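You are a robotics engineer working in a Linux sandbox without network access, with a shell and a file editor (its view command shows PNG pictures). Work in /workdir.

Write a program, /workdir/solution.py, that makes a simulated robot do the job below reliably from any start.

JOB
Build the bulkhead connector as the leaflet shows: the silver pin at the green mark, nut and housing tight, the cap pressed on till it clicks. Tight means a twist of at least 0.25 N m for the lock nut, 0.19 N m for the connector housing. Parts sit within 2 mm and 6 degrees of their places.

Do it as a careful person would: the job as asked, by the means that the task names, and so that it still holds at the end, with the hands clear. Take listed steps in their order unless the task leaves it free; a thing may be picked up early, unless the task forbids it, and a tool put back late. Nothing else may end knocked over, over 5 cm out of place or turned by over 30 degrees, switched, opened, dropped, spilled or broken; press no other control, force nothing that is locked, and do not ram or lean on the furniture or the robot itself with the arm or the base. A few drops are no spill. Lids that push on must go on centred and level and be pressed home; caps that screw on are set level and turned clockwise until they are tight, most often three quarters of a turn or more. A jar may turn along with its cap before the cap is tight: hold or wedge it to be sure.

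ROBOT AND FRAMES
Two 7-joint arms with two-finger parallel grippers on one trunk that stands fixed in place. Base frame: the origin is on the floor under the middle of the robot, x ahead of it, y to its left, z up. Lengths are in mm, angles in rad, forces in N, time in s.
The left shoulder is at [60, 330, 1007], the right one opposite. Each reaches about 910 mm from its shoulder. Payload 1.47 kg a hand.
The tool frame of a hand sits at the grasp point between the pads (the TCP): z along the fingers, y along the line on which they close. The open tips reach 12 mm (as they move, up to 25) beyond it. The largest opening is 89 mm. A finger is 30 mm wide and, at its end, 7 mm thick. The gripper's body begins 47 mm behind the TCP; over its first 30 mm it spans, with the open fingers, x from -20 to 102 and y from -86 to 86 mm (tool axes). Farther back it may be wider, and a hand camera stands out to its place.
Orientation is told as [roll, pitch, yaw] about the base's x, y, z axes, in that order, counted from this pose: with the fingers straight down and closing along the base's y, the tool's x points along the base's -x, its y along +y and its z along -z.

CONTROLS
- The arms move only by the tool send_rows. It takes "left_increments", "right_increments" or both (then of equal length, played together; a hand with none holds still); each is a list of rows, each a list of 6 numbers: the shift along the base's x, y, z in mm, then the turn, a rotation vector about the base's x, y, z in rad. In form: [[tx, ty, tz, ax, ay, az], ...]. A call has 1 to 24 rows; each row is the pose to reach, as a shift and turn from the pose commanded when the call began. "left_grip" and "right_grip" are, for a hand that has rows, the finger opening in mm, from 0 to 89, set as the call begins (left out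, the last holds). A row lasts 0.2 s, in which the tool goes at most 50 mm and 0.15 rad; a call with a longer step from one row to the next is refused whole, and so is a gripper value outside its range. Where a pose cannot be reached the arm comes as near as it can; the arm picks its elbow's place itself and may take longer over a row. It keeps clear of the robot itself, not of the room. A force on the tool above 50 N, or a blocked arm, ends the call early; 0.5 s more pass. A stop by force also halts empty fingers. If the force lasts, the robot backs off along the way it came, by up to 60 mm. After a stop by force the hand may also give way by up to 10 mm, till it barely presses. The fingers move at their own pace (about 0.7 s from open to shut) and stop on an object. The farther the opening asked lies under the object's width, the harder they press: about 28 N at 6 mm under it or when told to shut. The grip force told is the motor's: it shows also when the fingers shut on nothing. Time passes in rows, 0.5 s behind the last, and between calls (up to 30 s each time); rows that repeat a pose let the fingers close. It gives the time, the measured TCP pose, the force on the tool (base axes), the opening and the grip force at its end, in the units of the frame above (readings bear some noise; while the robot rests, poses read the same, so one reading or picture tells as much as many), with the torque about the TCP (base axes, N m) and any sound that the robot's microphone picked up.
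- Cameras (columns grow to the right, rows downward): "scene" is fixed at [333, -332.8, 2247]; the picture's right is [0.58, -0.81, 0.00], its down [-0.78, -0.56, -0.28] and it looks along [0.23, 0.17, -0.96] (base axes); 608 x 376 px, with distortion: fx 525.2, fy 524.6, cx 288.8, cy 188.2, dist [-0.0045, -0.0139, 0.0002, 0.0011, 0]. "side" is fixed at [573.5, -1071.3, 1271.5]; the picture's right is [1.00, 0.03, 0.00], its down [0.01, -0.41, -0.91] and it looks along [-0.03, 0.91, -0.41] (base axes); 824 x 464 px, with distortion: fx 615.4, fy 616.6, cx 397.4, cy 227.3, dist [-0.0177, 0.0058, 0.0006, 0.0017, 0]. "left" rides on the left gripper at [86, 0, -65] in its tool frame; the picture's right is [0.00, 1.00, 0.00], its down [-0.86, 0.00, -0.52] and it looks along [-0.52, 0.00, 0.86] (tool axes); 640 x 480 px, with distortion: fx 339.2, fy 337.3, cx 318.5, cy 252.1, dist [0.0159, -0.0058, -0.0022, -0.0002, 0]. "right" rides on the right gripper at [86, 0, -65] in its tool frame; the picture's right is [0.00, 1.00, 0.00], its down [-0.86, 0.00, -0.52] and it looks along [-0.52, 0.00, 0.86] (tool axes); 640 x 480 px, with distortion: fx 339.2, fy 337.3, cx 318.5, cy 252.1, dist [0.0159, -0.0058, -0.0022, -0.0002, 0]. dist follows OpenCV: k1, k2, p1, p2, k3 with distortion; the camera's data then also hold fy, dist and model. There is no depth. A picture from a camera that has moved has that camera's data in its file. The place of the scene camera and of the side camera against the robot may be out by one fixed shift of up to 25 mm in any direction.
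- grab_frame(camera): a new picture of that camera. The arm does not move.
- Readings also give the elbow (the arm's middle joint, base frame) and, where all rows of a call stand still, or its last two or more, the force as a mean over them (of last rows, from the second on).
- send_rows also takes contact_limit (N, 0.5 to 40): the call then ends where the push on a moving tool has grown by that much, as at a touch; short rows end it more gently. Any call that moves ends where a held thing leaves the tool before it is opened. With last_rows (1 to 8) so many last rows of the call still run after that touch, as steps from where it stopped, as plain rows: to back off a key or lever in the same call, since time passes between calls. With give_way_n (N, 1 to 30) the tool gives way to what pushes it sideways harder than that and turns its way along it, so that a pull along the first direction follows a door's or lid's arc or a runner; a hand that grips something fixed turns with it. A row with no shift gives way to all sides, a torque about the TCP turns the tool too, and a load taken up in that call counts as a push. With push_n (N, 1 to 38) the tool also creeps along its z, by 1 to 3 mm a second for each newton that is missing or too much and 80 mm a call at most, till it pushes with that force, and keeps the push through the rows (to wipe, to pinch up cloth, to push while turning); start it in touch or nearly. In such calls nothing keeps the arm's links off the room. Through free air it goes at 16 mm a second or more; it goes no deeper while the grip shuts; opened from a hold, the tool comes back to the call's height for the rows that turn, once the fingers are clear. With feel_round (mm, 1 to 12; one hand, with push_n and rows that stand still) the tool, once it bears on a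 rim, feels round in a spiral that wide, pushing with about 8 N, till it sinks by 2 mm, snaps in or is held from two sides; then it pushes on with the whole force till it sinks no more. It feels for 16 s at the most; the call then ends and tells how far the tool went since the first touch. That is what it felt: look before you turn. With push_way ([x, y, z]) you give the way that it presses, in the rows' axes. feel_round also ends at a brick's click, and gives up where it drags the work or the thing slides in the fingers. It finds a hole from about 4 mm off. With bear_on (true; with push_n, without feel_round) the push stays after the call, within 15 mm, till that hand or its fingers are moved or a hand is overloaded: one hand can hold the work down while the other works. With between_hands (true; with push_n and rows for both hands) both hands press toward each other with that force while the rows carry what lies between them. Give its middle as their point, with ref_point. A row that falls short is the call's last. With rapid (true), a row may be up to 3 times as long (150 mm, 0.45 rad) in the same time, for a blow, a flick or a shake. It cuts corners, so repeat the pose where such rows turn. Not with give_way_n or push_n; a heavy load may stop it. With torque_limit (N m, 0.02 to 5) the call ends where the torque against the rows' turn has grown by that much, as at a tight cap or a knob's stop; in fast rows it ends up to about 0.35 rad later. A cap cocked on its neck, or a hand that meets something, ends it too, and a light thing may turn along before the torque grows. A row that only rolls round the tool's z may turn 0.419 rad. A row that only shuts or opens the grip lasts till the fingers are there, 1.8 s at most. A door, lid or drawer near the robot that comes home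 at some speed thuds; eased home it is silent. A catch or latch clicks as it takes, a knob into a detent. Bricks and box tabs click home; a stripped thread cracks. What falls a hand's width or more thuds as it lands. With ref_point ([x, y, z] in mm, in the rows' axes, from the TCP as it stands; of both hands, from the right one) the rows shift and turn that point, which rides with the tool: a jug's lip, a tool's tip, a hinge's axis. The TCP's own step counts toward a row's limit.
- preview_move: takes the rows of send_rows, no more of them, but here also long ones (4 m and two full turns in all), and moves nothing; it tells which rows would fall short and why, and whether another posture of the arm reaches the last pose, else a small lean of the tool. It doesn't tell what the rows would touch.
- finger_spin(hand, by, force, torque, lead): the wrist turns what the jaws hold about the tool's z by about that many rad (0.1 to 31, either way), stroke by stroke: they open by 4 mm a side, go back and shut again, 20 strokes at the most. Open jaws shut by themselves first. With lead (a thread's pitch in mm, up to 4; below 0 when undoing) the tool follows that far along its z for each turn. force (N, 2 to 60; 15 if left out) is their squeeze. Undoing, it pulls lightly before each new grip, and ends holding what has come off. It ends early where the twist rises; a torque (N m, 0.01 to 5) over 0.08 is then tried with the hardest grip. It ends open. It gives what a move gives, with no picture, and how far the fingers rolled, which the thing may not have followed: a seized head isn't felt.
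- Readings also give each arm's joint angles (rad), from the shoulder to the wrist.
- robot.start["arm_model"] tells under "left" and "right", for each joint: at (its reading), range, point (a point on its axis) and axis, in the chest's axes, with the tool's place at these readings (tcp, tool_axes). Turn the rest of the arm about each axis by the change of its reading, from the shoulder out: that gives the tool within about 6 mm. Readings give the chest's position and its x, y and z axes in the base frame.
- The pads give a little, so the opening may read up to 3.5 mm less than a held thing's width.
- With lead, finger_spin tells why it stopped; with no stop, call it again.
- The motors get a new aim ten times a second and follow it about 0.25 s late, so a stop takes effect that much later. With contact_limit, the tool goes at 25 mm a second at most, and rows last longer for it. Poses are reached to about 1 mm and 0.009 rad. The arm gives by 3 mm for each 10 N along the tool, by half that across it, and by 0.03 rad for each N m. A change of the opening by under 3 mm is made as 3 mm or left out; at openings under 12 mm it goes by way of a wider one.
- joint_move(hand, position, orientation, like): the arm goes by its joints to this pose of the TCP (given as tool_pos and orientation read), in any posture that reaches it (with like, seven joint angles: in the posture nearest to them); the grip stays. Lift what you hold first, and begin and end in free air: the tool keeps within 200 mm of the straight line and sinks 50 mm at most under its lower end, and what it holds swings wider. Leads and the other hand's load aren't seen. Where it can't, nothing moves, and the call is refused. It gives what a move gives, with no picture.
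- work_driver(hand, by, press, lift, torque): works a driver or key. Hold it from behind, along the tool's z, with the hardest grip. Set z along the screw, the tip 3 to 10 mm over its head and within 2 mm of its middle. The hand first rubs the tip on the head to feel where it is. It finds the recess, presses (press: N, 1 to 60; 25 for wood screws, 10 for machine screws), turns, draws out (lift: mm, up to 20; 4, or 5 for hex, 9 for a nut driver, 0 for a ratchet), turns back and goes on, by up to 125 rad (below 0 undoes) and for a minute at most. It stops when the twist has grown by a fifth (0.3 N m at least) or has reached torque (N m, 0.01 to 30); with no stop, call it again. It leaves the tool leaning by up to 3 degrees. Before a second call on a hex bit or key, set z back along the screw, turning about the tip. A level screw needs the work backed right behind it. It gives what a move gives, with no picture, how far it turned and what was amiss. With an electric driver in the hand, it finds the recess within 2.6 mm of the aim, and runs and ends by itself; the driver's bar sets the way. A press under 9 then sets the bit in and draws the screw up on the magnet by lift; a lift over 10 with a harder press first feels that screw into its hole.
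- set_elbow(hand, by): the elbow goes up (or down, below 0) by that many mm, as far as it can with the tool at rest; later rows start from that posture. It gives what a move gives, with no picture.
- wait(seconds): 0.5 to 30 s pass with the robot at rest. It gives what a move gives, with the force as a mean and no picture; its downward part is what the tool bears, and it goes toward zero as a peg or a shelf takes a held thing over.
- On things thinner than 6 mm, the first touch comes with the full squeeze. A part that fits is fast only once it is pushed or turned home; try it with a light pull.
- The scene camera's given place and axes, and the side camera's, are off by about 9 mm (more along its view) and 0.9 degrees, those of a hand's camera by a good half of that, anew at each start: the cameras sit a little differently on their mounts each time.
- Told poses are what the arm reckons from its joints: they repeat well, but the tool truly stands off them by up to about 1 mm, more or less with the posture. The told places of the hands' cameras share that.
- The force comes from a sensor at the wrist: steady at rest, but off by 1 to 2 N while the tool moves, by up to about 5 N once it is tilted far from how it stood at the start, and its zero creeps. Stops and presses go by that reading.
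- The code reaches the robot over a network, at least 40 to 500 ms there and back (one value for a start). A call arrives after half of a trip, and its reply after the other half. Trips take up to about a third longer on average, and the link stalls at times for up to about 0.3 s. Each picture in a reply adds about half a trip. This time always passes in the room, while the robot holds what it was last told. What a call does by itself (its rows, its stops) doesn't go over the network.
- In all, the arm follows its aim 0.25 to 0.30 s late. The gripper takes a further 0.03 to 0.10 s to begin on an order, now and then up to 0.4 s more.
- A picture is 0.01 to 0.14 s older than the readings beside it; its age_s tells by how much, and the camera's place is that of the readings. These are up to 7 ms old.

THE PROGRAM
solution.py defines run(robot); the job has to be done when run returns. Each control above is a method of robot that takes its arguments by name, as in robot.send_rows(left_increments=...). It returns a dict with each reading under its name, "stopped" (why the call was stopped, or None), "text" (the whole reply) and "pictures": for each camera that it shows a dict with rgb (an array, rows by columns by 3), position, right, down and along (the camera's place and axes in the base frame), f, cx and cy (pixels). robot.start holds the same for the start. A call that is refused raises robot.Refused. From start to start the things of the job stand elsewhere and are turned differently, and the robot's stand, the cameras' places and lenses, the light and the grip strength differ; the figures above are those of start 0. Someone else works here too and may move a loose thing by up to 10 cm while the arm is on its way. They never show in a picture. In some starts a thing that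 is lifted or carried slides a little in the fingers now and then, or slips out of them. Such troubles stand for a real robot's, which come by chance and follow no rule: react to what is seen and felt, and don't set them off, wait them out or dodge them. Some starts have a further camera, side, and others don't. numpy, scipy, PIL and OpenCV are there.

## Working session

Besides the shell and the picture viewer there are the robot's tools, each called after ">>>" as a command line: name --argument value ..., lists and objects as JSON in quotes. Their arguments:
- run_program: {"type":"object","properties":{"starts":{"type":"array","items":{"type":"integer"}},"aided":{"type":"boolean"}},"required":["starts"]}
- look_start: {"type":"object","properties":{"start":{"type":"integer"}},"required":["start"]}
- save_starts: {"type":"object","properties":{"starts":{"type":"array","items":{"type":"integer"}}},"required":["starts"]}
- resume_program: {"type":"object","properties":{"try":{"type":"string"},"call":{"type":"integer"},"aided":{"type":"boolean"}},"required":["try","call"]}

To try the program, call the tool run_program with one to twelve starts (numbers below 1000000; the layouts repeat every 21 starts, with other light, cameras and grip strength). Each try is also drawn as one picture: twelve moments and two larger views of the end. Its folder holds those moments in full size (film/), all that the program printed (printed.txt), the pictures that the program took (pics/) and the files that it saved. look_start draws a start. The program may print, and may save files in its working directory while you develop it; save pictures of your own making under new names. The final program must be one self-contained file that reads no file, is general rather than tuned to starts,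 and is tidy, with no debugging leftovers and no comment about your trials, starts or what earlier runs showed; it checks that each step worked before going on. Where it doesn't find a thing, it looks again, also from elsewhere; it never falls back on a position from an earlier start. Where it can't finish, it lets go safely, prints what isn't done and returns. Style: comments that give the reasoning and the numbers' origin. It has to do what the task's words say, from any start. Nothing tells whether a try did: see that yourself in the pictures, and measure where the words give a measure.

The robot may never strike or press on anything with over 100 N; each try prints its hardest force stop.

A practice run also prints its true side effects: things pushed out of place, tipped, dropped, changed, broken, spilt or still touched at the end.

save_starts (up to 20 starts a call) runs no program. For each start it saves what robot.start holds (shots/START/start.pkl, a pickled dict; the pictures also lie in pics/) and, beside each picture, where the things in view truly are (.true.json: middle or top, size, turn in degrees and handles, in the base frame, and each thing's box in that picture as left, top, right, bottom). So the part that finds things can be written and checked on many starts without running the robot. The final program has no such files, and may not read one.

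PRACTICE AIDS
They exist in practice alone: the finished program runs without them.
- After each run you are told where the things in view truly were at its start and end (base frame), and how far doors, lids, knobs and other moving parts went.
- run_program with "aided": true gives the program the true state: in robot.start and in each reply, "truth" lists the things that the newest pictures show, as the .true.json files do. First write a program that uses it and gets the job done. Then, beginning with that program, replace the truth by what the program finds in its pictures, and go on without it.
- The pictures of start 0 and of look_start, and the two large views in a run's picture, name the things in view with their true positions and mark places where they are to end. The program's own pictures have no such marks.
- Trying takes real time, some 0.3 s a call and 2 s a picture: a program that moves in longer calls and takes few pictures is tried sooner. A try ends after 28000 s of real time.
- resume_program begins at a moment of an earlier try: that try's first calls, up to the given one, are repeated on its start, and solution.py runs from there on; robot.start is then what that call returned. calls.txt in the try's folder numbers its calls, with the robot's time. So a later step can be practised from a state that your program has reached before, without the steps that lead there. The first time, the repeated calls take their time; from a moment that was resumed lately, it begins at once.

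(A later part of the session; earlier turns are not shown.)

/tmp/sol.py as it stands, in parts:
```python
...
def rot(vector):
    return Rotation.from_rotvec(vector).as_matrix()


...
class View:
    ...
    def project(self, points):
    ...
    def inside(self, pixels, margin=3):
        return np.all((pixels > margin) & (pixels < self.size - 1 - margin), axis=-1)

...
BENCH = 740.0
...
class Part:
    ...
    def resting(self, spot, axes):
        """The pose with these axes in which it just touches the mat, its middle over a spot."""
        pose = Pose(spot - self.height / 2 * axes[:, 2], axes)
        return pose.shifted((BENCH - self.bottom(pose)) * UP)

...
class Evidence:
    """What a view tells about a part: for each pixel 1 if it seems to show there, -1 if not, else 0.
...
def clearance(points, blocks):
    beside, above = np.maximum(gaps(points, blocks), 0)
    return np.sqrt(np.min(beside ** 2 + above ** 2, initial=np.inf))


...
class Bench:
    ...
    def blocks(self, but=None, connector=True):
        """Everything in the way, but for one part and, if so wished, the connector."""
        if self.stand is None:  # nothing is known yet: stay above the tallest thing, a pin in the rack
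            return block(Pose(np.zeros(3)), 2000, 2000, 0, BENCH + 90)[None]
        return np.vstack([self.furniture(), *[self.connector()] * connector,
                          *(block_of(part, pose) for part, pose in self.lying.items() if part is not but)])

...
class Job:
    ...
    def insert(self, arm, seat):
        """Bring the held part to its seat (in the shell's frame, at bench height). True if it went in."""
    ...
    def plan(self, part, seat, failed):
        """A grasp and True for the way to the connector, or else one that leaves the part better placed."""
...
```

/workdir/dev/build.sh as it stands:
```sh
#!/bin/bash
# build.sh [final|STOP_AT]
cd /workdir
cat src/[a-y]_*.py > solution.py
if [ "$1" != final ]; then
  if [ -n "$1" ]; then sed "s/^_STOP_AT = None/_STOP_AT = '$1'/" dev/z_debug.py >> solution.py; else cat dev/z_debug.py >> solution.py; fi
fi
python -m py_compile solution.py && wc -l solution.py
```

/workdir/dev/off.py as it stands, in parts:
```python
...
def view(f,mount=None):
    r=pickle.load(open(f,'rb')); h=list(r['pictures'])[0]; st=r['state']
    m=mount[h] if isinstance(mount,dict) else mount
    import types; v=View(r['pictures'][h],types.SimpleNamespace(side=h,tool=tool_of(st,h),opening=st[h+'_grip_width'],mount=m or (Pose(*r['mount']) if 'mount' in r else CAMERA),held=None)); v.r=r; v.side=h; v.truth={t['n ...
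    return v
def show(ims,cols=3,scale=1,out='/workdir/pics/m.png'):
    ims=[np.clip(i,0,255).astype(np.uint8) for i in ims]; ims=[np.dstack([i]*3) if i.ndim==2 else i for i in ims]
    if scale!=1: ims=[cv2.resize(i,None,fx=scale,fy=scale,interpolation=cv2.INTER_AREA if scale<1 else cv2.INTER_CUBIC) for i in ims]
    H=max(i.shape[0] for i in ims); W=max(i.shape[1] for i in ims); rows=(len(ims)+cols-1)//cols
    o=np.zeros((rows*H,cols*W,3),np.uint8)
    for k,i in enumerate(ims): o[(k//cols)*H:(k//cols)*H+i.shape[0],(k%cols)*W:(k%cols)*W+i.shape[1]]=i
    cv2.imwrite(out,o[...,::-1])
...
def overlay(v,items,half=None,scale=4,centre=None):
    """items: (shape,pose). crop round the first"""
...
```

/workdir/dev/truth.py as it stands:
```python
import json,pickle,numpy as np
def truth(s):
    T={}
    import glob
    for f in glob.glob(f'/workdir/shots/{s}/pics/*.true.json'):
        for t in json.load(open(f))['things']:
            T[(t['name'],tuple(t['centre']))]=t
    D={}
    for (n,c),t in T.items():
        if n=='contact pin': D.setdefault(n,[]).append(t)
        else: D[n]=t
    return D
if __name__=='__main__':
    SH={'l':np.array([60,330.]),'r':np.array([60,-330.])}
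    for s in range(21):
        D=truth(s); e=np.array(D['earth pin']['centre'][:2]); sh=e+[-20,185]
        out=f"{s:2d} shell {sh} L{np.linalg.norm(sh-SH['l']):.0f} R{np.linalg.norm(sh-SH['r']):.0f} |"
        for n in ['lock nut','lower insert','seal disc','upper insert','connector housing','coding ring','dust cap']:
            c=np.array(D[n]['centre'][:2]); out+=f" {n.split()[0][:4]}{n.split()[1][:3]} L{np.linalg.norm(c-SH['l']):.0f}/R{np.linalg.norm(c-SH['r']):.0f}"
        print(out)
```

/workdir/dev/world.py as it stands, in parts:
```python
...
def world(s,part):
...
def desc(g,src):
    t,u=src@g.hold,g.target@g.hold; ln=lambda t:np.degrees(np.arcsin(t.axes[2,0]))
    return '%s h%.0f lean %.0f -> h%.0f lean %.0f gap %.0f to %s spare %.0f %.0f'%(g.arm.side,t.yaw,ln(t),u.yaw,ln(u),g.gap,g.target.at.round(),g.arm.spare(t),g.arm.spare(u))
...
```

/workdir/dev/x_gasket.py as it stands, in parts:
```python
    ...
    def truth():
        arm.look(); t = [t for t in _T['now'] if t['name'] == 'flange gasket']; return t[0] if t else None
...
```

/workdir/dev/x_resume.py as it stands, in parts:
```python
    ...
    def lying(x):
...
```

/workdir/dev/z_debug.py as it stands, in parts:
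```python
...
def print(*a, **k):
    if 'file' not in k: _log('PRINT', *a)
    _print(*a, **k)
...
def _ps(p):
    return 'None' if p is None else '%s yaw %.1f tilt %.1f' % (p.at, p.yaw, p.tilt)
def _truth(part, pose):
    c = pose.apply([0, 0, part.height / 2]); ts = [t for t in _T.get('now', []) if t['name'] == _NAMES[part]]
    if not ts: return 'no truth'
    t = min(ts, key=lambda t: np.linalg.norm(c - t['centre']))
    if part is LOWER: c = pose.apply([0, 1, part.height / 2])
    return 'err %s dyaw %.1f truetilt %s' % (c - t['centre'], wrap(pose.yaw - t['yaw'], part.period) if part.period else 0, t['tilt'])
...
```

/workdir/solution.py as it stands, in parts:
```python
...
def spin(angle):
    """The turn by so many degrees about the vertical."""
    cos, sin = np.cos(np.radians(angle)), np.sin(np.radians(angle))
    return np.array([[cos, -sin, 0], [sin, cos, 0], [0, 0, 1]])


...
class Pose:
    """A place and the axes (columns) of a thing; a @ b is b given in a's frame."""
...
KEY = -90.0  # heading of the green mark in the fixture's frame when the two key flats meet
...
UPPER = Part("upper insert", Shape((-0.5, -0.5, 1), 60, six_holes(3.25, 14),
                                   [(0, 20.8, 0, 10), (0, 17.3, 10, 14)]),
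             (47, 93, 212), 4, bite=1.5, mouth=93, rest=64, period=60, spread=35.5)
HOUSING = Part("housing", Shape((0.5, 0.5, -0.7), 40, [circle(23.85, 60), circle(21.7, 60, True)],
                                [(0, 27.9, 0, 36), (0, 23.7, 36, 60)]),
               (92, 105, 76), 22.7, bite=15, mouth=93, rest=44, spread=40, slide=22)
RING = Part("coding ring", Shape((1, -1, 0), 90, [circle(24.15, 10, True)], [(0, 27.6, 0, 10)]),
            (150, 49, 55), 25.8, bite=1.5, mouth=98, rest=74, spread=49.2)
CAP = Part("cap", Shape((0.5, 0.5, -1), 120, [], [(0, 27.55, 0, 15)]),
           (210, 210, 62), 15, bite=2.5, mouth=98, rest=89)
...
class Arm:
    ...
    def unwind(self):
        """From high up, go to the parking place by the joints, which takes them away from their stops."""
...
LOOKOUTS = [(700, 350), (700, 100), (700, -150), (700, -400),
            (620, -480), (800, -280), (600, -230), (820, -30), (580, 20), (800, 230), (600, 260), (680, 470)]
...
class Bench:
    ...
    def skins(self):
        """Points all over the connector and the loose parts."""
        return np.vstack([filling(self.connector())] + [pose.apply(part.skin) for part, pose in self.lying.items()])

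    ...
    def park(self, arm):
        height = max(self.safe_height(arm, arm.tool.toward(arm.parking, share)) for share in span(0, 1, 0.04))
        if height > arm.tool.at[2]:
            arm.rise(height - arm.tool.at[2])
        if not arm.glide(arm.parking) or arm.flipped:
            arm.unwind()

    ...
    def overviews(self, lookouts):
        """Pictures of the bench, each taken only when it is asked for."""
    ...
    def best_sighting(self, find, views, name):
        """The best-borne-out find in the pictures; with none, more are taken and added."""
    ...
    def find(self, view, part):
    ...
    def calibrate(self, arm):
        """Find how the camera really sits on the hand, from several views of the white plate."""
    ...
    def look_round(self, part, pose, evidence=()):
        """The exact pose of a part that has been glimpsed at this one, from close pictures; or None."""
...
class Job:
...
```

```bash
cd /workdir && cat dev/x_resume.py; cat dev/ex24.py; cat dev/off.py; cat dev/world.py; grep -h "SEEK" runs/0[3-5]*/log.txt | grep -E "upper|cap|seal|ring|nut" | cut -c1-170 | awk '{print}' | tail -90
```

```text
import glob as _glob, types as _types
def _restore(robot, rundir, number):
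    fs = sorted(_glob.glob(f'/workdir/runs/{rundir}/v*.pkl')); ds = [_pk.load(open(f, 'rb')) for f in fs[:number]]; d = ds[-1]
    job = Job(robot); b = job.bench; arms = {a.side: a for a in b.arms}
    for x in ds: arms[list(x['pictures'])[0]].mount = Pose(*x['mount'])
    for k, v in d['bench'].items(): setattr(b, k, Pose(*v))
    b.built = d['built']; job.core = Pose(*d['core'])
    def lying(x):
        if 'lying' not in x:
            out = {}
            for t in [t for y in ds[:4] for t in y['truth']]:
                for p in LOOSE + PINS:
                    c = np.array(t.get('centre', [0, 0, 0]))
                    if _NAMES[p] == t['name'] and p not in out and all(np.hypot(*(q.at - c)[:2]) > 5 for q in out.values()): out[p] = Pose(c - p.height / 2 * UP, spin(t['yaw'] if p.period else 0))
            return out
        out = {}; gold = GOLD[5 - sum(n == 'gold pin' for n, *_ in x['lying']):]
        for n, at, ax in x['lying']: out[gold.pop(0) if n == 'gold pin' else next(p for p in LOOSE + PINS if p.name == n)] = Pose(at, ax)
        return out
    first = next(x for f, x in zip(fs, ds) if 'survey' not in f)
    b.lying = lying(first); b.stand = Pose(b.lying[GASKET].at, b.fixture.axes); built, b.built = b.built, 45; b.first_parts = b.skins(); b.built = built; b.lying = lying(d)
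    for x in ds[:4]:
        h = list(x['pictures'])[0]; st = x['state']; a = arms[h]; keep = a.tool, a.opening
        a.tool = Pose(np.array(st[h + '_tool_pos']), Rotation.from_euler('xyz', st[h + '_orientation']).as_matrix() @ READ_AXES); a.opening = st[h + '_grip_width']
        b.first_views.append(View(x['pictures'][h], a)); a.tool, a.opening = keep
    return job
import sys; sys.path.insert(0,'/workdir/dev')
from world import *
def restore(run,n):
    fs=sorted(glob.glob(f'/workdir/runs/{run}/v*.pkl')); d=pickle.load(open(fs[n-1],'rb')); job=Job(Rob); b=job.bench
    for k,v in d['bench'].items(): setattr(b,k,Pose(*v))
    b.built=d['built']; job.core=Pose(*d['core']); b.stand=Pose(*d['stand']); gold=list(GOLD)
    for nm,at,ax in d['lying']: b.lying[gold.pop() if nm=='gold pin' else next(p for p in LOOSE+PINS if p.name==nm)]=Pose(at,ax)
    return job,b
if __name__=='__main__':
    job,b=restore('045_start113',82); p=EARTH; b.fallen.add(p); print(b.lying[p].at,b.free_slots(),b.rack.at,b.rack.yaw)
    blocks=b.blocks(but=p)
    for cost,pose,period in job.stopovers(p,b.lying[p]):
        if cost!=RELAY: continue
        onward=clear_grasps(b.arms,p,pose,blocks); handy=[g for g in onward if g.source is pose and g.cost<7]
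        stands=[s for s in job.stopovers(p,pose) if s[0]<RELAY]
        w=easiest(handy,stands[0][1],1,blocks); w2=easiest(onward,stands[0][1],1,blocks)
        print(round(heading_of(pose.axes[:,2])),len(onward),len(handy),len(stands),w and desc(w,pose),w2 and (w2.cost,desc(w2,pose)))
import sys,glob,pickle,os,time
sys.path.insert(0,'/workdir/dev')
def _load():
    src=''.join(open(f).read() for f in sorted(glob.glob('/workdir/src/[a-y]_*.py')))
    open('/tmp/sol.py','w').write(src); exec(compile(src,'/tmp/sol.py','exec'),globals())
_load()
np.set_printoptions(precision=2,suppress=True,linewidth=180)
def tool_of(st,h): return Pose(np.array(st[h+'_tool_pos']),Rotation.from_euler('xyz',st[h+'_orientation']).as_matrix()@np.diag([-1.,1,-1]))
def view(f,mount=None):
    r=pickle.load(open(f,'rb')); h=list(r['pictures'])[0]; st=r['state']
    m=mount[h] if isinstance(mount,dict) else mount
    import types; v=View(r['pictures'][h],types.SimpleNamespace(side=h,tool=tool_of(st,h),opening=st[h+'_grip_width'],mount=m or (Pose(*r['mount']) if 'mount' in r else CAMERA),held=None)); v.r=r; v.side=h; v.truth={t['name']:t for t in r.get('truth',[])}; v.file=f
    return v
def show(ims,cols=3,scale=1,out='/workdir/pics/m.png'):
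    ims=[np.clip(i,0,255).astype(np.uint8) for i in ims]; ims=[np.dstack([i]*3) if i.ndim==2 else i for i in ims]
    if scale!=1: ims=[cv2.resize(i,None,fx=scale,fy=scale,interpolation=cv2.INTER_AREA if scale<1 else cv2.INTER_CUBIC) for i in ims]
    H=max(i.shape[0] for i in ims); W=max(i.shape[1] for i in ims); rows=(len(ims)+cols-1)//cols
    o=np.zeros((rows*H,cols*W,3),np.uint8)
    for k,i in enumerate(ims): o[(k//cols)*H:(k//cols)*H+i.shape[0],(k%cols)*W:(k%cols)*W+i.shape[1]]=i
    cv2.imwrite(out,o[...,::-1])
RUNS={2:'runs/019_start2',**{s:f'runs/020_start{s}' for s in (1,3,4,5,11,19,20)}}
def mounts(s):
    c=pickle.load(open('/workdir/dev/cal0.pkl','rb')); return {h:nudged(CAMERA,c[s,h][:6]) for h in ('left','right')}
def overlay(v,items,half=None,scale=4,centre=None):
    """items: (shape,pose). crop round the first"""
    sh,p=items[0]; e=sh.edges(p.inverse().apply(v.camera.at)); px=v.project(p.apply(e[:,:3]))
    c=(px.min(0)+px.max(0))/2 if centre is None else centre
    half=half or int((px.max(0)-px.min(0)).max()/2+12)
    sc=scale if scale<20 else scale/(2*half)
    M=np.array([[sc,0,sc*(half-c[0])],[0,sc,sc*(half-c[1])]])
    n=int(round(2*half*sc))
    im=np.clip(cv2.warpAffine(v.rgb*(0.7+0.3*v.free[...,None]).astype(np.float32),M,(n,n),flags=cv2.INTER_CUBIC),0,255).astype(np.uint8)
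    for sh,p in items:
        e=seen_edges(v,sh,p)
        for q in v.project(p.apply(e[:,:3])): cv2.circle(im,tuple(np.round((M[:,:2]@q+M[:,2])*8).astype(int)),8,(255,0,255),-1,cv2.LINE_AA,3)
    return im
def label(im,t):
    im=np.ascontiguousarray(np.clip(im,0,255).astype(np.uint8))
    for k,l in enumerate(str(t).split('\n')): cv2.putText(im,l,(3,14+15*k),0,.45,(0,0,0),3); cv2.putText(im,l,(3,14+15*k),0,.45,(255,255,0),1)
    return im
def ortho(v,c,half=80,res=.25,step=10):
    g=np.arange(-half,half+1e-6,res); X,Y=np.meshgrid(-g,-g,indexing='ij')
    im=v.colours(np.stack([c[0]+X,c[1]+Y,np.full_like(X,c[2])],-1)); im=np.clip(im,0,255).astype(np.uint8); ov=im.copy(); n=len(g)
    for k in np.arange(-(half//step)*step,half+.1,step):
        p=int(round((k+half)/res)); col=(255,0,255) if k==0 else (0,255,255); cv2.line(ov,(p,0),(p,n),col,1); cv2.line(ov,(0,p),(n,p),col,1)
    return cv2.addWeighted(im,.75,ov,.25,0)
"""offline Job in a layout's state just before a part is due"""
import sys; sys.path.insert(0,'/workdir/dev')
from off import *
from truth import truth
NAMES={GASKET:'flange gasket',NUT:'lock nut',LOWER:'lower insert',SEAL:'seal disc',UPPER:'upper insert',HOUSING:'connector housing',RING:'coding ring',CAP:'dust cap'}
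ORDER=[GASKET,NUT,LOWER,*PINS,SEAL,UPPER,HOUSING,RING,CAP]
BUILT={GASKET:45,NUT:45,LOWER:45,EARTH:55,SEAL:93,UPPER:93,HOUSING:93,RING:98,CAP:98,**{g:93 for g in GOLD}}
class Rob: start=pickle.load(open('/workdir/shots/0/start.pkl','rb'))
Rob.start.setdefault('text','')
@functools.lru_cache(None)
def T(s): return truth(s)
def world(s,part):
    D=T(s); job=Job(Rob); b=job.bench; e=np.array(D['earth pin']['centre'][:2])
    sh=np.r_[e+[-20,185],BENCH]; b.fixture=b.shell=Pose(sh); b.rack=Pose(sh+[0,-185,0]); b.stand=Pose(sh+[0,170,0]); b.built=BUILT[part]
    pins=[D['earth pin']]+sorted(D['contact pin'],key=lambda t:np.linalg.norm(sh-t['centre']))
    for p in ORDER[ORDER.index(part):]:
        if p in PINS: b.lying[p]=Pose(np.r_[pins[PINS.index(p)]['centre'][:2],BENCH+4])
        else: t=D[NAMES[p]]; b.lying[p]=Pose(np.r_[t['centre'][:2],BENCH+p.start],spin(t['yaw'] if p.period else 0))
    seat=job.hole((0,5,4,3,1,2)[PINS.index(part)]) if part in PINS else job.core if part.period else Pose(np.zeros(3))
    return job,seat
def desc(g,src):
    t,u=src@g.hold,g.target@g.hold; ln=lambda t:np.degrees(np.arcsin(t.axes[2,0]))
    return '%s h%.0f lean %.0f -> h%.0f lean %.0f gap %.0f to %s spare %.0f %.0f'%(g.arm.side,t.yaw,ln(t),u.yaw,ln(u),g.gap,g.target.at.round(),g.arm.spare(t),g.arm.spare(u))
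if __name__=='__main__':
    for s in range(21):
        for p in ORDER:
            job,seat=world(s,p); t0=time.time()
            g,home=job.plan(p,seat,[]); r='NONE' if not g else None if home and g.cost<6 else (home,'%.1f'%g.cost,desc(g,job.bench.lying[p]))
            if r: print(s,p.name,job.bench.lying[p].at,r,'%.1fs'%(time.time()-t0))
  SEEK lock nut trust True True fallen True [637.1 219.6 747. ] yaw -80.1 tilt 5.0 axis h-94 err [ 1.1  1.2 -0.5] dyaw 0.0 truetilt 16 cpu 5
  SEEK lock nut trust True True fallen False [620.1 324.1 740. ] yaw 0.0 tilt 0.0 axis h132 err [ 0.1  1.1 -0.5] dyaw 0.0 truetilt 0 cpu 0
  SEEK lock nut trust True True fallen False [672.1 338.8 740. ] yaw 0.0 tilt 0.0 axis h-115 err [ 1.1 -0.2 -0.5] dyaw 0.0 truetilt 0 cpu 0
  SEEK lock nut trust False True fallen False [668.2 235.8 740. ] yaw 0.0 tilt 0.0 axis h88 err [ -0.8  -3.2 -13.5] dyaw 0.0 truetilt 19 cpu 2
  SEEK lock nut trust True True fallen False [754.6 372.8 740. ] yaw -0.0 tilt 0.0 axis h150 err [ 2.6  0.8 -0.5] dyaw 0.0 truetilt 0 cpu 0
  SEEK lock nut trust True True fallen False [656.1 147.2 740. ] yaw -0.0 tilt 0.0 axis h80 err [  0.1   1.2 -10.5] dyaw 0.0 truetilt 22 cpu 0
  SEEK lock nut trust False True fallen True [655.6 144.6 751.5] yaw -99.9 tilt 25.0 axis h95 err [-0.5  0.5  0.6] dyaw 0.0 truetilt 22 cpu 6
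  SEEK lock nut trust True True fallen False [622.1 325.3 740. ] yaw -0.0 tilt 0.0 axis h155 err [ 1.1 -0.7 -0.5] dyaw 0.0 truetilt 0 cpu 0
  SEEK lock nut trust False False fallen False None   cpu 5
  SEEK lock nut trust False True fallen True [668.3 237.2 752.9] yaw 13.8 tilt 19.4 axis h89 err [-0.6 -0.3 -0.9] dyaw 0.0 truetilt 19 cpu 8
  SEEK lock nut trust True True fallen False [621.4 324.  740. ] yaw -0.0 tilt 0.0 axis h103 err [ 0.4  0.  -0.5] dyaw 0.0 truetilt 0 cpu 0
  SEEK lock nut trust True True fallen False [571.9 140.9 740. ] yaw -0.0 tilt 0.0 axis h-177 err [ 0.9  0.9 -0.5] dyaw 0.0 truetilt 0 cpu 0
  SEEK coding ring trust True True fallen False [ 931.5 -226.1  740. ] yaw 0.0 tilt 0.0 axis h109 err [ 1.5 -0.1  0. ] dyaw 0.0 truetilt 0 cpu 0
  SEEK coding ring trust True True fallen False [ 661.4 -325.3  740. ] yaw -0.0 tilt 0.0 axis h146 err [ 1.4 -0.3  0. ] dyaw 0.0 truetilt 0 cpu 0
  SEEK lock nut trust True True fallen False [765.4 378.5 740. ] yaw -0.0 tilt 0.0 axis h-122 err [ 0.4  0.5 -0.5] dyaw 0.0 truetilt 0 cpu 0
  SEEK lock nut trust True True fallen False [784.1 325.  740. ] yaw 0.0 tilt 0.0 axis h-128 err [ 1.1  1.  -0.5] dyaw 0.0 truetilt 0 cpu 0
  SEEK seal disc trust True True fallen False [724.3 396.  740. ] yaw 24.7 tilt 0.0 axis h135 err [1.3 0.  0.5] dyaw 1.7 truetilt 0 cpu 0
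  SEEK seal disc trust False True fallen False [723.6 396.2 740. ] yaw -37.7 tilt 0.0 axis h5 err [ 0.6 -0.8  0.5] dyaw 0.3 truetilt 0 cpu 8
  SEEK coding ring trust True True fallen False [543.   98.5 740. ] yaw 0.0 tilt 0.0 axis h134 err [2.  0.5 0. ] dyaw 0.0 truetilt 0 cpu 0
  SEEK coding ring trust True True fallen False [ 738.3 -466.2  740. ] yaw -0.0 tilt 0.0 axis h-118 err [ 0.3 -0.2  0. ] dyaw 0.0 truetilt 0 cpu 0
  SEEK upper insert trust True True fallen False [667.  273.5 740. ] yaw -15.1 tilt 0.0 axis h-79 err [ 1.  -0.5 -0. ] dyaw 0.9 truetilt 0 cpu 1
  SEEK seal disc trust True True fallen False [758.5 207.2 740. ] yaw 22.8 tilt 0.0 axis h156 err [0.5 0.2 0.5] dyaw -0.2 truetilt 0 cpu 0
  SEEK seal disc trust True True fallen False [758.4 207.2 740. ] yaw 22.4 tilt 0.0 axis h-70 err [0.4 0.2 0.5] dyaw -0.6 truetilt 0 cpu 0
  SEEK seal disc trust True True fallen False [758.8 206.5 740. ] yaw 22.6 tilt 0.0 axis h-116 err [0.8 0.5 0.5] dyaw 0.6 truetilt 0 cpu 0
  SEEK seal disc trust True True fallen False [758.5 206.1 740. ] yaw 22.6 tilt 0.0 axis h-146 err [0.5 0.1 0.5] dyaw 0.6 truetilt 0 cpu 0
  SEEK seal disc trust True True fallen False [758.6 205.7 740. ] yaw 22.0 tilt 0.0 axis h-161 err [0.6 0.7 0.5] dyaw 0.0 truetilt 0 cpu 0
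  SEEK seal disc trust True True fallen False [759.2 204.4 740. ] yaw 22.3 tilt 0.0 axis h-133 err [1.2 0.4 0.5] dyaw 0.3 truetilt 0 cpu 0
  SEEK seal disc trust True True fallen False [759.  204.4 740. ] yaw 22.1 tilt 0.0 axis h58 err [0.  0.4 0.5] dyaw 0.1 truetilt 0 cpu 0
  SEEK seal disc trust True True fallen False [759.  203.9 740. ] yaw 22.1 tilt 0.0 axis h107 err [0.  0.9 0.5] dyaw 0.1 truetilt 0 cpu 0
  SEEK seal disc trust True True fallen False [758.7 203.7 740. ] yaw 21.8 tilt 0.0 axis h-82 err [0.7 0.7 0.5] dyaw -0.2 truetilt 0 cpu 0
  SEEK seal disc trust True True fallen False [759. 203. 740.] yaw 22.2 tilt 0.0 axis h-72 err [ 1.  -0.   0.5] dyaw 0.2 truetilt 0 cpu 0
  SEEK seal disc trust True True fallen False [758.5 202.6 740. ] yaw 21.8 tilt 0.0 axis h129 err [0.5 0.6 0.5] dyaw -0.2 truetilt 0 cpu 0
  SEEK lock nut trust True True fallen False [783.7 328.2 740. ] yaw -0.0 tilt 0.0 axis h105 err [ 0.7  1.2 -0.5] dyaw 0.0 truetilt 0 cpu 0
  SEEK lock nut trust True True fallen True [671.3  85.4 774.4] yaw -44.3 tilt 30.7 axis h81 err [ 0.7 -0.3  0.3] dyaw 0.0 truetilt 30 cpu 9
  SEEK lock nut trust True True fallen False [579.9 300.3 740. ] yaw 0.0 tilt 0.0 axis h-105 err [ 0.9  0.3 -0.5] dyaw 0.0 truetilt 0 cpu 0
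  SEEK lock nut trust True True fallen True [664.7  28.1 775.6] yaw -5.9 tilt 32.9 axis h90 err [ 0.7 -0.5  0.3] dyaw 0.0 truetilt 32 cpu 9
  SEEK lock nut trust True True fallen False [580.9 249.9 740. ] yaw 0.0 tilt 0.0 axis h169 err [ 0.9 -0.1 -0.5] dyaw 0.0 truetilt 0 cpu 0
  SEEK lock nut trust True True fallen True [665.7 -23.  775.8] yaw 17.0 tilt 32.8 axis h89 err [ 0.7 -0.5  0.5] dyaw 0.0 truetilt 33 cpu 9
  SEEK lock nut trust True True fallen False [601.4 225.7 740. ] yaw 0.0 tilt 0.0 axis h178 err [ 0.4 -0.3 -0.5] dyaw 0.0 truetilt 0 cpu 0
  SEEK lock nut trust True True fallen True [668.6   6.1 764. ] yaw -127.0 tilt 10.6 axis h86 err [-0.3 -0.   1.4] dyaw 0.0 truetilt 11 cpu 9
  SEEK lock nut trust True True fallen False [580.5 200.9 740. ] yaw 0.0 tilt 0.0 axis h180 err [-0.5 -0.1 -0.5] dyaw 0.0 truetilt 0 cpu 0
  SEEK lock nut trust True True fallen True [657.   14.  778.4] yaw 9.4 tilt 31.6 axis h124 err [0.7 1.  0.2] dyaw 0.0 truetilt 30 cpu 8
  SEEK lock nut trust True True fallen False [ 579.7 -274.7  740. ] yaw -0.0 tilt 0.0 axis h162 err [-0.3  0.3 -0.5] dyaw 0.0 truetilt 0 cpu 0
  SEEK lock nut trust True True fallen True [667.1  13.5 779.3] yaw 70.3 tilt 32.6 axis h85 err [ 0.3 -0.1  0.1] dyaw 0.0 truetilt 31 cpu 8
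  SEEK lock nut trust True True fallen False [580.9 250.6 740. ] yaw 0.0 tilt 0.0 axis h-166 err [ 0.9  0.6 -0.5] dyaw 0.0 truetilt 0 cpu 0
  SEEK lock nut trust True True fallen True [648.7 -34.7 777.6] yaw 83.1 tilt 29.6 axis h140 err [-0.   0.7 -0.5] dyaw 0.0 truetilt 28 cpu 8
  SEEK lock nut trust True True fallen False [ 582.2 -399.   740. ] yaw -0.0 tilt 0.0 axis h-12 err [ 1.2  1.  -0.5] dyaw 0.0 truetilt 0 cpu 0
  SEEK cap trust True True fallen False [ 587.2 -282.6  740. ] yaw 0.0 tilt 0.0 axis h-20 err [0.2 0.4 0.5] dyaw 0.0 truetilt 0 cpu 0
  SEEK coding ring trust True False fallen False None   cpu 4
  SEEK coding ring trust True False fallen False None   cpu 4
  SEEK upper insert trust True True fallen False [825.  261.9 740. ] yaw -11.2 tilt 0.0 axis h-131 err [ 1.  -0.1 -0. ] dyaw -0.2 truetilt 0 cpu 0
  SEEK lock nut trust True True fallen False [694.5 257.4 740. ] yaw 0.0 tilt 0.0 axis h-47 err [ 0.5  1.4 -0.5] dyaw 0.0 truetilt 0 cpu 0
  SEEK coding ring trust True True fallen False [ 525.5 -149.8  740. ] yaw 0.0 tilt 0.0 axis h22 err [-0.5  0.2  0. ] dyaw 0.0 truetilt 0 cpu 0
  SEEK seal disc trust True True fallen False [643.2 447.1 740. ] yaw 20.5 tilt 0.0 axis h-29 err [2.2 1.1 0.5] dyaw 0.5 truetilt 0 cpu 0
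  SEEK lock nut trust True True fallen False [721.1 248.2 740. ] yaw 0.0 tilt 0.0 axis h12 err [-0.9 -0.8 -0.5] dyaw 0.0 truetilt 0 cpu 0
  SEEK seal disc trust True True fallen False [832.6  86.7 740. ] yaw 10.8 tilt 0.0 axis h44 err [1.6 0.7 0.5] dyaw 0.8 truetilt 0 cpu 0
  SEEK cap trust True True fallen False [ 579.  -250.2  740. ] yaw 0.0 tilt 0.0 axis h46 err [ 0.  -0.2  0.5] dyaw 0.0 truetilt 0 cpu 0
  SEEK upper insert trust True True fallen False [769.1 236.8 740. ] yaw 19.8 tilt 0.0 axis h107 err [ 1.1  0.8 -0. ] dyaw -0.2 truetilt 0 cpu 1
```

```bash
cd /workdir && cat > dev/x_mid.py <<'E'

def _midway(robot, parts, built, core_yaw=KEY):
    """a Job for a bench on which only these parts are still loose"""
    job = Job(robot); b = job.bench; _T['step'] = 'mid'
    for arm in b.arms: b.park(arm); arm.unwind()
    views = list(b.overviews(LOOKOUTS[:4]))
    b.fixture = b.shell = b.best_sighting(find_plate, views, 'fixture')
    for arm in b.arms: b.calibrate(arm)
    b.rack = b.best_sighting(find_rack, views, 'rack')
    for part in parts: b.lying[part] = b.best_sighting(lambda view: b.find(view, part), views, part.name)
    b.stand = Pose(b.fixture.at + [0, 170, 0], b.fixture.axes); b.built = built
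    b.first_views, b.first_parts = views[:4], b.skins(); job.core = Pose(np.zeros(3), spin(core_yaw))
    return job
E
dev/build.sh; cat dev/x_mid.py >> solution.py; cat >> solution.py <<'E'
def run(robot):
    job = _midway(robot, (UPPER, HOUSING, RING, CAP), 93); b = job.bench
    pose = b.look_round(UPPER, b.lying[UPPER]); print(_ps(pose), _truth(UPPER, pose))
E
```

```text
1894 solution.py
```

>>> resume_program --try "053_start209" --call 323 --aided true

```text
start 209: the program crashed; ended at 836 s after 46 calls; force stops 0; side effects: none; picture: runs/054_start209/film.png
truly, at the start (base frame, mm): flange gasket middle [665.0, 70.0, 756.0], turned -90.0 degrees; lower insert middle [894.0, 84.0, 755.0], turned -4.0 degrees; earth pin middle [685.0, -285.0, 787.0], turned -90.0 degrees; contact pin middle [685.0, -321.0, 785.0], turned -90.0 degrees; contact pin middle [645.0, -249.0, 785.0], turned -90.0 degrees; contact pin middle [645.0, -285.0, 785.0], turned -90.0 degrees; contact pin middle [645.0, -321.0, 785.0], turned -90.0 degrees; contact pin middle [685.0, -249.0, 785.0], turned -90.0 degrees; seal disc middle [790.0, -43.0, 744.0], turned 123.0 degrees; upper insert middle [748.0, 260.0, 747.0], turned -128.0 degrees; coding ring middle [567.0, -203.0, 745.0], turned 12.0 degrees; lock nut middle [590.0, 171.0, 745.0], turned 28.0 degrees; connector housing middle [783.0, -229.0, 770.0], turned -66.0 degrees; dust cap middle [729.0, -392.0, 747.0], turned -49.0 degrees; connector shell middle [665.0, -100.0, 763.0], turned -90.0 degrees
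truly, at the end (base frame, mm): flange gasket middle [665.0, -99.0, 766.0], turned -102.0 degrees; lower insert middle [666.0, -100.0, 779.0], turned -90.0 degrees; earth pin middle [665.0, -112.0, 790.0], turned -89.0 degrees; contact pin middle [675.0, -93.0, 788.0], turned -59.0 degrees; contact pin middle [654.0, -106.0, 788.0], turned -59.0 degrees; contact pin middle [665.0, -88.0, 788.0], turned -91.0 degrees; contact pin middle [675.0, -106.0, 788.0], turned -42.0 degrees; contact pin middle [654.0, -94.0, 788.0], turned -29.0 degrees; seal disc middle [665.0, -100.0, 800.0], turned 151.0 degrees; upper insert middle [733.0, 95.0, 747.0], turned 88.0 degrees; coding ring middle [567.0, -203.0, 745.0], turned 12.0 degrees; lock nut middle [665.0, -100.0, 772.0], turned 43.0 degrees; connector housing middle [783.0, -229.0, 770.0], turned -66.0 degrees; dust cap middle [729.0, -392.0, 747.0], turned -49.0 degrees; connector shell middle [665.0, -100.0, 763.0], turned -90.0 degrees; connector leaflet middle [966.0, -218.0, 873.0], turned -90.0 degrees
Traceback (most recent call last):
  File "solution.py", line 1910, in run
    pose = b.look_round(UPPER, b.lying[UPPER]); print(_ps(pose), _truth(UPPER, pose))
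                                                                 ~~~~~~^^^^^^^^^^^^^
  File "solution.py", line 1812, in _truth
    c = pose.apply([0, 0, part.height / 2]); ts = [t for t in _T.get('now', []) if t['name'] == _NAMES[part]]
        ^^^^^^^^^^
AttributeError: 'NoneType' object has no attribute 'apply'
```

```bash
cd /workdir && tail -22 runs/054_start209/log.txt | cut -c1-200; cat dev/vm.py; python - <<'E'
import sys; sys.path.insert(0,'dev')
from off import *
fs=sorted(glob.glob('runs/054_start209/v*.pkl'))[-4:]
ims=[]
for f in fs:
    v=view(f); t=v.truth['upper insert']; print(t)
    p=Pose(np.r_[t['centre'][:2],BENCH])
    ims.append(overlay(v,[(UPPER.shape,p)],scale=400,half=55))
show(ims,4)
E
```

```text
  unwind None right [ 649.5 -470.1  979.6] [-0.225, 0.325, -0.026, 1.634, 0.061, 1.016, -0.272] 
  look v001_mid_look_at call 6
  look v002_mid_look_at call 8
  look v003_mid_look_at call 11
  look v004_mid_look_at call 13
  look v005_mid_look_at call 16
  look v006_mid_look_at call 18
  look v007_mid_look_at call 20
  look v008_mid_look_at call 22
  look v009_mid_look_at call 24
  calib left [-2.7  7.2 -5.8] [0.26, -0.01, -0.17] [665.5 -98.8 740. ] yaw 0.0 tilt 0.0
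  look v010_mid_look_at call 28
  look v011_mid_look_at call 30
  look v012_mid_look_at call 32
  look v013_mid_look_at call 34
  look v014_mid_look_at call 36
  calib right [-1.7  3.1  0.3] [-0.15, 0.29, 0.08] [ 665.1 -100.   740. ] yaw -0.1 tilt 0.0
  look v015_mid_look_at call 39
  look v016_mid_look_at call 42
  look v017_mid_look_at call 44
  look v018_mid_look_at call 46
  find_fallen 1.57 4 [732.4  96.4 751. ] tilt 2
"""vm.py run pattern... : montage of saved views (cropped), with the held part's believed outline"""
import sys; sys.path.insert(0,'/workdir/dev')
from off import *
PARTS={p.name:p for p in LOOSE+PINS}
if __name__=='__main__':
    a=sys.argv[1:]; full='-f' in a; a=[x for x in a if x!='-f']
    fs=[]
    for x in a:
        r,p=x.split('/'); fs+=sorted(glob.glob(f'/workdir/runs/{r}*/v*{p}*.pkl'))
    ims=[]
    for f in fs[:24]:
        v=view(f); im=255*(np.clip(v.rgb,0,255)/255)**.8
        ims.append(label(im if full else im[100:460,120:520],f.split('/')[-2]+'\n'+os.path.basename(f)[:-4]))
    show(ims,3 if full else 5)
{'name': 'upper insert', 'centre': [733.0, 95.0, 747.0], 'size': [41.0, 41.0, 14.0], 'yaw': 88.0, 'tilt': 180, 'foot_top_z': [740.0, 754.0]}
{'name': 'upper insert', 'centre': [733.0, 95.0, 747.0], 'size': [41.0, 41.0, 14.0], 'yaw': 88.0, 'tilt': 180, 'foot_top_z': [740.0, 754.0]}
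{'name': 'upper insert', 'centre': [733.0, 95.0, 747.0], 'size': [41.0, 41.0, 14.0], 'yaw': 88.0, 'tilt': 180, 'foot_top_z': [740.0, 754.0]}
{'name': 'upper insert', 'centre': [733.0, 95.0, 747.0], 'size': [41.0, 41.0, 14.0], 'yaw': 88.0, 'tilt': 180, 'foot_top_z': [740.0, 754.0]}
```

View /workdir/pics/m.png

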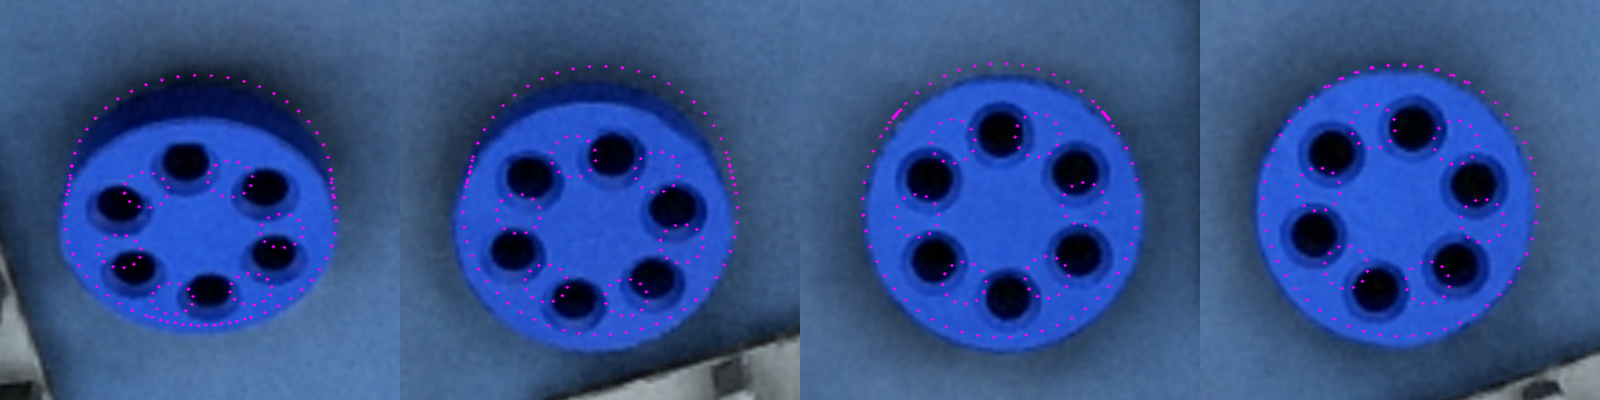

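```bash
cd /workdir && grep -E "truetilt (1[2-8][0-9])" runs/*/log.txt | grep -E "SEEK|resight|inspect" | cut -c1-190 | head -30; echo; grep -h "FORCED" runs/*/log.txt | awk '{print $3,$4}' | sed 's/ [0-9.;]*$//' | sort | uniq -c; grep -h "slipped" runs/*/printed.txt | sort | uniq -c; python - <<'E'
import sys; sys.path.insert(0,'dev')
from off import *
fs=sorted(glob.glob('runs/054_start209/v*.pkl'))[-4:]
ims=[]
for f in fs:
    v=view(f); t=v.truth['upper insert']
    e=Evidence(v,UPPER,np.array([[0,0,0.]]))
    c=v.project(np.array(t['centre'])).astype(int); s=(slice(c[1]-60,c[1]+60),slice(c[0]-60,c[0]+60))
    ims+= [v.rgb[s], 127+127*e.inside[s], 255*np.linalg.norm(e.grain,axis=-1)[s]]
show(ims,6,2)
E
```

```text
runs/033_start11/log.txt:  SEEK lower insert trust True True fallen True [797.3 154.7 756.3] yaw 31.8 tilt 89.8 axis h-58 err [-1.5  2.6  1.3] dyaw 1.8 truetilt 180 cpu 4
runs/049_start139/log.txt:  SEEK lower insert trust True True fallen True [ 656.5 -148.4  771.9] yaw 104.0 tilt 173.5 axis h-98 err [ 0.2  1.1 -1.5] dyaw 41.0 truetilt 174 cpu 8
runs/049_start139/log.txt:  SEEK lower insert trust False True fallen True [ 659.4 -140.4  769.9] yaw 124.0 tilt 178.8 axis h155 err [-0.   1.3 -1.6] dyaw 61.0 truetilt 180 cpu 8
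runs/049_start139/log.txt:  SEEK lower insert trust False True fallen True [ 680.1 -147.5  769.5] yaw -170.4 tilt 179.3 axis h-153 err [-1.2  1.4 -2. ] dyaw 129.6 truetilt 180 cpu 8
runs/049_start139/log.txt:  SEEK lower insert trust False True fallen True [ 722.5 -142.   770.5] yaw 130.4 tilt 178.9 axis h-149 err [ 0.   1.5 -1. ] dyaw 70.4 truetilt 180 cpu 8
runs/049_start139/log.txt:  SEEK lower insert trust False True fallen True [ 738.2 -123.9  770.3] yaw -35.9 tilt 179.5 axis h156 err [-1.5  0.4 -1.2] dyaw -95.9 truetilt 180 cpu 8
runs/049_start139/log.txt:  SEEK lower insert trust False True fallen True [ 729.9 -130.4  769.9] yaw -10.6 tilt 179.5 axis h25 err [-1.1 -0.3 -1.7] dyaw -58.6 truetilt 180 cpu 8
runs/049_start139/log.txt:  SEEK lower insert trust False True fallen True [ 712.8 -149.   769.5] yaw 29.4 tilt 179.7 axis h164 err [-0.8  0.1 -2. ] dyaw -17.6 truetilt 180 cpu 8
runs/049_start139/log.txt:  SEEK lower insert trust False True fallen True [ 759.2 -179.6  770.1] yaw -15.5 tilt 179.6 axis h-81 err [-1.1  0.3 -1.4] dyaw -63.5 truetilt 180 cpu 8
runs/049_start139/log.txt:  SEEK lower insert trust False True fallen True [ 764.6 -204.5  769.9] yaw 11.4 tilt 179.4 axis h-68 err [-0.2  0.3 -1.6] dyaw -36.6 truetilt 180 cpu 8

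     14 gasket
     13 gold pin
      9 lock nut
     11 lower insert
     13 silver pin
      3 the cap slipped out of the fingers; looking again
      2 the coding ring slipped out of the fingers; looking again
     11 the gasket slipped out of the fingers; looking again
      9 the gold pin slipped out of the fingers; looking again
      2 the housing slipped out of the fingers; looking again
      7 the lock nut slipped out of the fingers; looking again
      4 the lower insert slipped out of the fingers; looking again
      3 the seal disc slipped out of the fingers; looking again
      2 the upper insert slipped out of the fingers; looking again
```

View /workdir/pics/m.png

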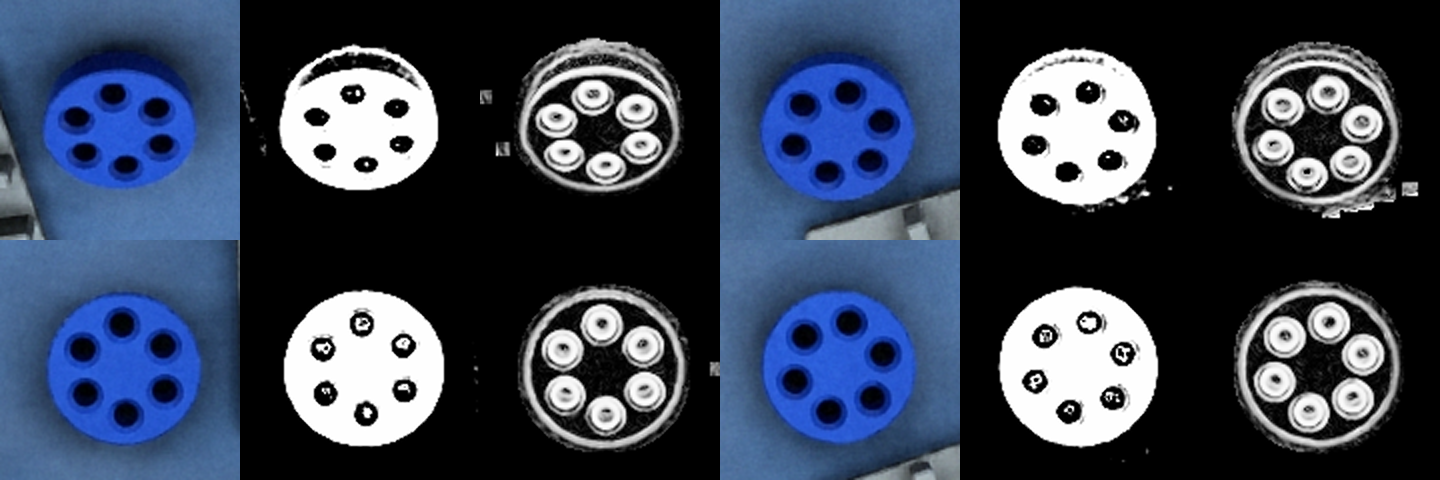

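```bash
cd /workdir && cat dev/sub.py; cat > dev/ex36.py <<'E'
import sys; sys.path.insert(0,'/workdir/dev')
from world import *
rng=np.random.default_rng(0)
for p in (UPPER,CAP):
  for s in range(0,21,3):
    job,seat=world(s,p); b=job.bench
    while True:
        spot=np.r_[rng.uniform(560,850),rng.uniform(-400,400),BENCH]
        if clearance(spot[None],b.blocks(but=p))>p.radius+2: break
    b.lying[p]=p.resting(spot,rot([np.radians(179.9),0,0])); b.fallen.add(p); print(p.name,s,spot)
    for k in range(6):
        t0=time.time(); g,home=job.plan(p,seat,[])
        if not g: print('   NONE'); break
        print('   ',home,'%.0f'%g.cost,desc(g,g.source),'tilt %.0f'%g.target.tilt,'%.0fs'%(time.time()-t0))
        if home or g.target.tilt<55: break
        b.lying[p]=g.target
E
python dev/ex36.py
```

```text
def sub(f,a,b,n=1):
    s=open('/workdir/src/'+f).read(); assert s.count(a)==n,(f,a,s.count(a)); open('/workdir/src/'+f,'w').write(s.replace(a,b))
def between(f,a,b,new):
    s=open('/workdir/src/'+f).read(); i=s.index(a); j=s.index(b,i) if b else len(s); open('/workdir/src/'+f,'w').write(s[:i]+new+s[j:])
upper insert 0 [ 744.72 -184.17  740.  ]
    False 13 right h-90 lean -12 -> h17 lean -12 gap 4 to [ 580. -175.  754.] spare 35 119 tilt 180 1s
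    False 5 right h17 lean -12 -> h17 lean -12 gap 7 to [ 580. -175.  754.] spare 119 119 tilt 180 5s
    False 5 right h17 lean -12 -> h17 lean -12 gap 7 to [ 580. -175.  754.] spare 119 119 tilt 180 5s
    False 5 right h17 lean -12 -> h17 lean -12 gap 7 to [ 580. -175.  754.] spare 119 119 tilt 180 4s
    False 5 right h17 lean -12 -> h17 lean -12 gap 7 to [ 580. -175.  754.] spare 119 119 tilt 180 5s
    False 5 right h17 lean -12 -> h17 lean -12 gap 7 to [ 580. -175.  754.] spare 119 119 tilt 180 5s
upper insert 3 [ 571.88 -386.78  740.  ]
    False 3 right h-0 lean -25 -> h-5 lean -25 gap 7 to [ 580. -375.  754.] spare 85 78 tilt 180 8s
    False 3 right h-5 lean -25 -> h-5 lean -25 gap 7 to [ 580. -375.  754.] spare 78 78 tilt 180 8s
    False 3 right h-5 lean -25 -> h-5 lean -25 gap 7 to [ 580. -375.  754.] spare 78 78 tilt 180 8s
    False 3 right h-5 lean -25 -> h-5 lean -25 gap 7 to [ 580. -375.  754.] spare 78 78 tilt 180 8s
    False 3 right h-5 lean -25 -> h-5 lean -25 gap 7 to [ 580. -375.  754.] spare 78 78 tilt 180 9s
    False 3 right h-5 lean -25 -> h-5 lean -25 gap 7 to [ 580. -375.  754.] spare 78 78 tilt 180 9s
upper insert 6 [795.85 330.2  740.  ]
    False 6 left h-120 lean -25 -> h-1 lean -25 gap 7 to [580. 325. 754.] spare 39 80 tilt 180 1s
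    False 3 left h-1 lean -25 -> h-1 lean -25 gap 7 to [580. 325. 754.] spare 80 80 tilt 180 9s
    False 3 left h-1 lean -25 -> h-1 lean -25 gap 7 to [580. 325. 754.] spare 80 80 tilt 180 9s
    False 3 left h-1 lean -25 -> h-1 lean -25 gap 7 to [580. 325. 754.] spare 80 80 tilt 180 9s
    False 3 left h-1 lean -25 -> h-1 lean -25 gap 7 to [580. 325. 754.] spare 80 80 tilt 180 9s
    False 3 left h-1 lean -25 -> h-1 lean -25 gap 7 to [580. 325. 754.] spare 80 80 tilt 180 8s
upper insert 9 [735.92 183.6  740.  ]
    False 6 left h90 lean -25 -> h-17 lean -25 gap 7 to [580. 175. 754.] spare 48 57 tilt 180 3s
    False 3 left h-17 lean -25 -> h-17 lean -25 gap 7 to [580. 175. 754.] spare 57 57 tilt 180 8s
    False 3 left h-17 lean -25 -> h-17 lean -25 gap 7 to [580. 175. 754.] spare 57 57 tilt 180 8s
    False 3 left h-17 lean -25 -> h-17 lean -25 gap 7 to [580. 175. 754.] spare 57 57 tilt 180 9s
    False 3 left h-17 lean -25 -> h-17 lean -25 gap 7 to [580. 175. 754.] spare 57 57 tilt 180 9s
    False 3 left h-17 lean -25 -> h-17 lean -25 gap 7 to [580. 175. 754.] spare 57 57 tilt 180 10s
upper insert 12 [717.65 348.06 740.  ]
    False 5 left h90 lean -25 -> h2 lean -25 gap 7 to [580. 350. 754.] spare 53 79 tilt 180 5s
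    False 3 left h2 lean -25 -> h2 lean -25 gap 7 to [580. 350. 754.] spare 79 79 tilt 180 9s
    False 3 left h2 lean -25 -> h2 lean -25 gap 7 to [580. 350. 754.] spare 79 79 tilt 180 8s
    False 3 left h2 lean -25 -> h2 lean -25 gap 7 to [580. 350. 754.] spare 79 79 tilt 180 8s
    False 3 left h2 lean -25 -> h2 lean -25 gap 7 to [580. 350. 754.] spare 79 79 tilt 180 8s
    False 3 left h2 lean -25 -> h2 lean -25 gap 7 to [580. 350. 754.] spare 79 79 tilt 180 8s
upper insert 15 [ 796.6  -397.81  740.  ]
    False 8 right h-120 lean -25 -> h-8 lean -25 gap 7 to [ 580. -400.  754.] spare 25 75 tilt 180 1s
    False 3 right h-8 lean -25 -> h-8 lean -25 gap 7 to [ 580. -400.  754.] spare 75 75 tilt 180 8s
    False 3 right h-8 lean -25 -> h-8 lean -25 gap 7 to [ 580. -400.  754.] spare 75 75 tilt 180 8s
    False 3 right h-8 lean -25 -> h-8 lean -25 gap 7 to [ 580. -400.  754.] spare 75 75 tilt 180 8s
    False 3 right h-8 lean -25 -> h-8 lean -25 gap 7 to [ 580. -400.  754.] spare 75 75 tilt 180 8s
    False 3 right h-8 lean -25 -> h-8 lean -25 gap 7 to [ 580. -400.  754.] spare 75 75 tilt 180 8s
upper insert 18 [ 808.65 -373.13  740.  ]
    False 9 right h-120 lean -25 -> h-5 lean -25 gap 7 to [ 580. -375.  754.] spare 19 78 tilt 180 1s
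    False 3 right h-5 lean -25 -> h-5 lean -25 gap 7 to [ 580. -375.  754.] spare 78 78 tilt 180 8s
    False 3 right h-5 lean -25 -> h-5 lean -25 gap 7 to [ 580. -375.  754.] spare 78 78 tilt 180 8s
    False 3 right h-5 lean -25 -> h-5 lean -25 gap 7 to [ 580. -375.  754.] spare 78 78 tilt 180 8s
    False 3 right h-5 lean -25 -> h-5 lean -25 gap 7 to [ 580. -375.  754.] spare 78 78 tilt 180 8s
    False 3 right h-5 lean -25 -> h-5 lean -25 gap 7 to [ 580. -375.  754.] spare 78 78 tilt 180 8s
cap 0 [ 771.6  -259.48  740.  ]
    False 38 right h-90 lean -25 -> h-120 lean 65 gap 7 to [ 624. -369.  768.] spare 11 2 tilt 90 3s
    False 2 right h60 lean 31 -> h35 lean -39 gap 7 to [ 581. -373.  749.] spare 205 53 tilt 20 2s
cap 3 [810.32  33.17 740.  ]
   NONE
cap 6 [646.92 -61.85 740.  ]
    False 6 right h90 lean -12 -> h28 lean -12 gap 7 to [580. -50. 755.] spare 51 72 tilt 180 2s
    False 28 right h88 lean -25 -> h-90 lean 65 gap 7 to [580. -92. 768.] spare 65 1 tilt 90 12s
    False 3 right h90 lean 31 -> h99 lean -39 gap 7 to [580. -97. 749.] spare 195 86 tilt 20 2s
cap 9 [ 568.21 -300.57  740.  ]
    False 28 right h-15 lean -25 -> h-91 lean 61 gap 7 to [ 604. -394.  768.] spare 94 1 tilt 90 8s
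    False 2 right h60 lean 31 -> h-47 lean -39 gap 7 to [ 581. -398.  749.] spare 216 50 tilt 20 2s
cap 12 [754.48 117.75 740.  ]
    False 8 left h90 lean -25 -> h-9 lean -25 gap 7 to [580. 250. 755.] spare 23 74 tilt 180 1s
    False 28 left h6 lean -25 -> h91 lean 61 gap 7 to [604. 394. 768.] spare 75 1 tilt 90 12s
    False 2 left h-60 lean 31 -> h47 lean -39 gap 7 to [581. 398. 749.] spare 216 50 tilt 20 2s
cap 15 [738.46 -93.06 740.  ]
   NONE
cap 18 [849.19 384.67 740.  ]
   NONE
```

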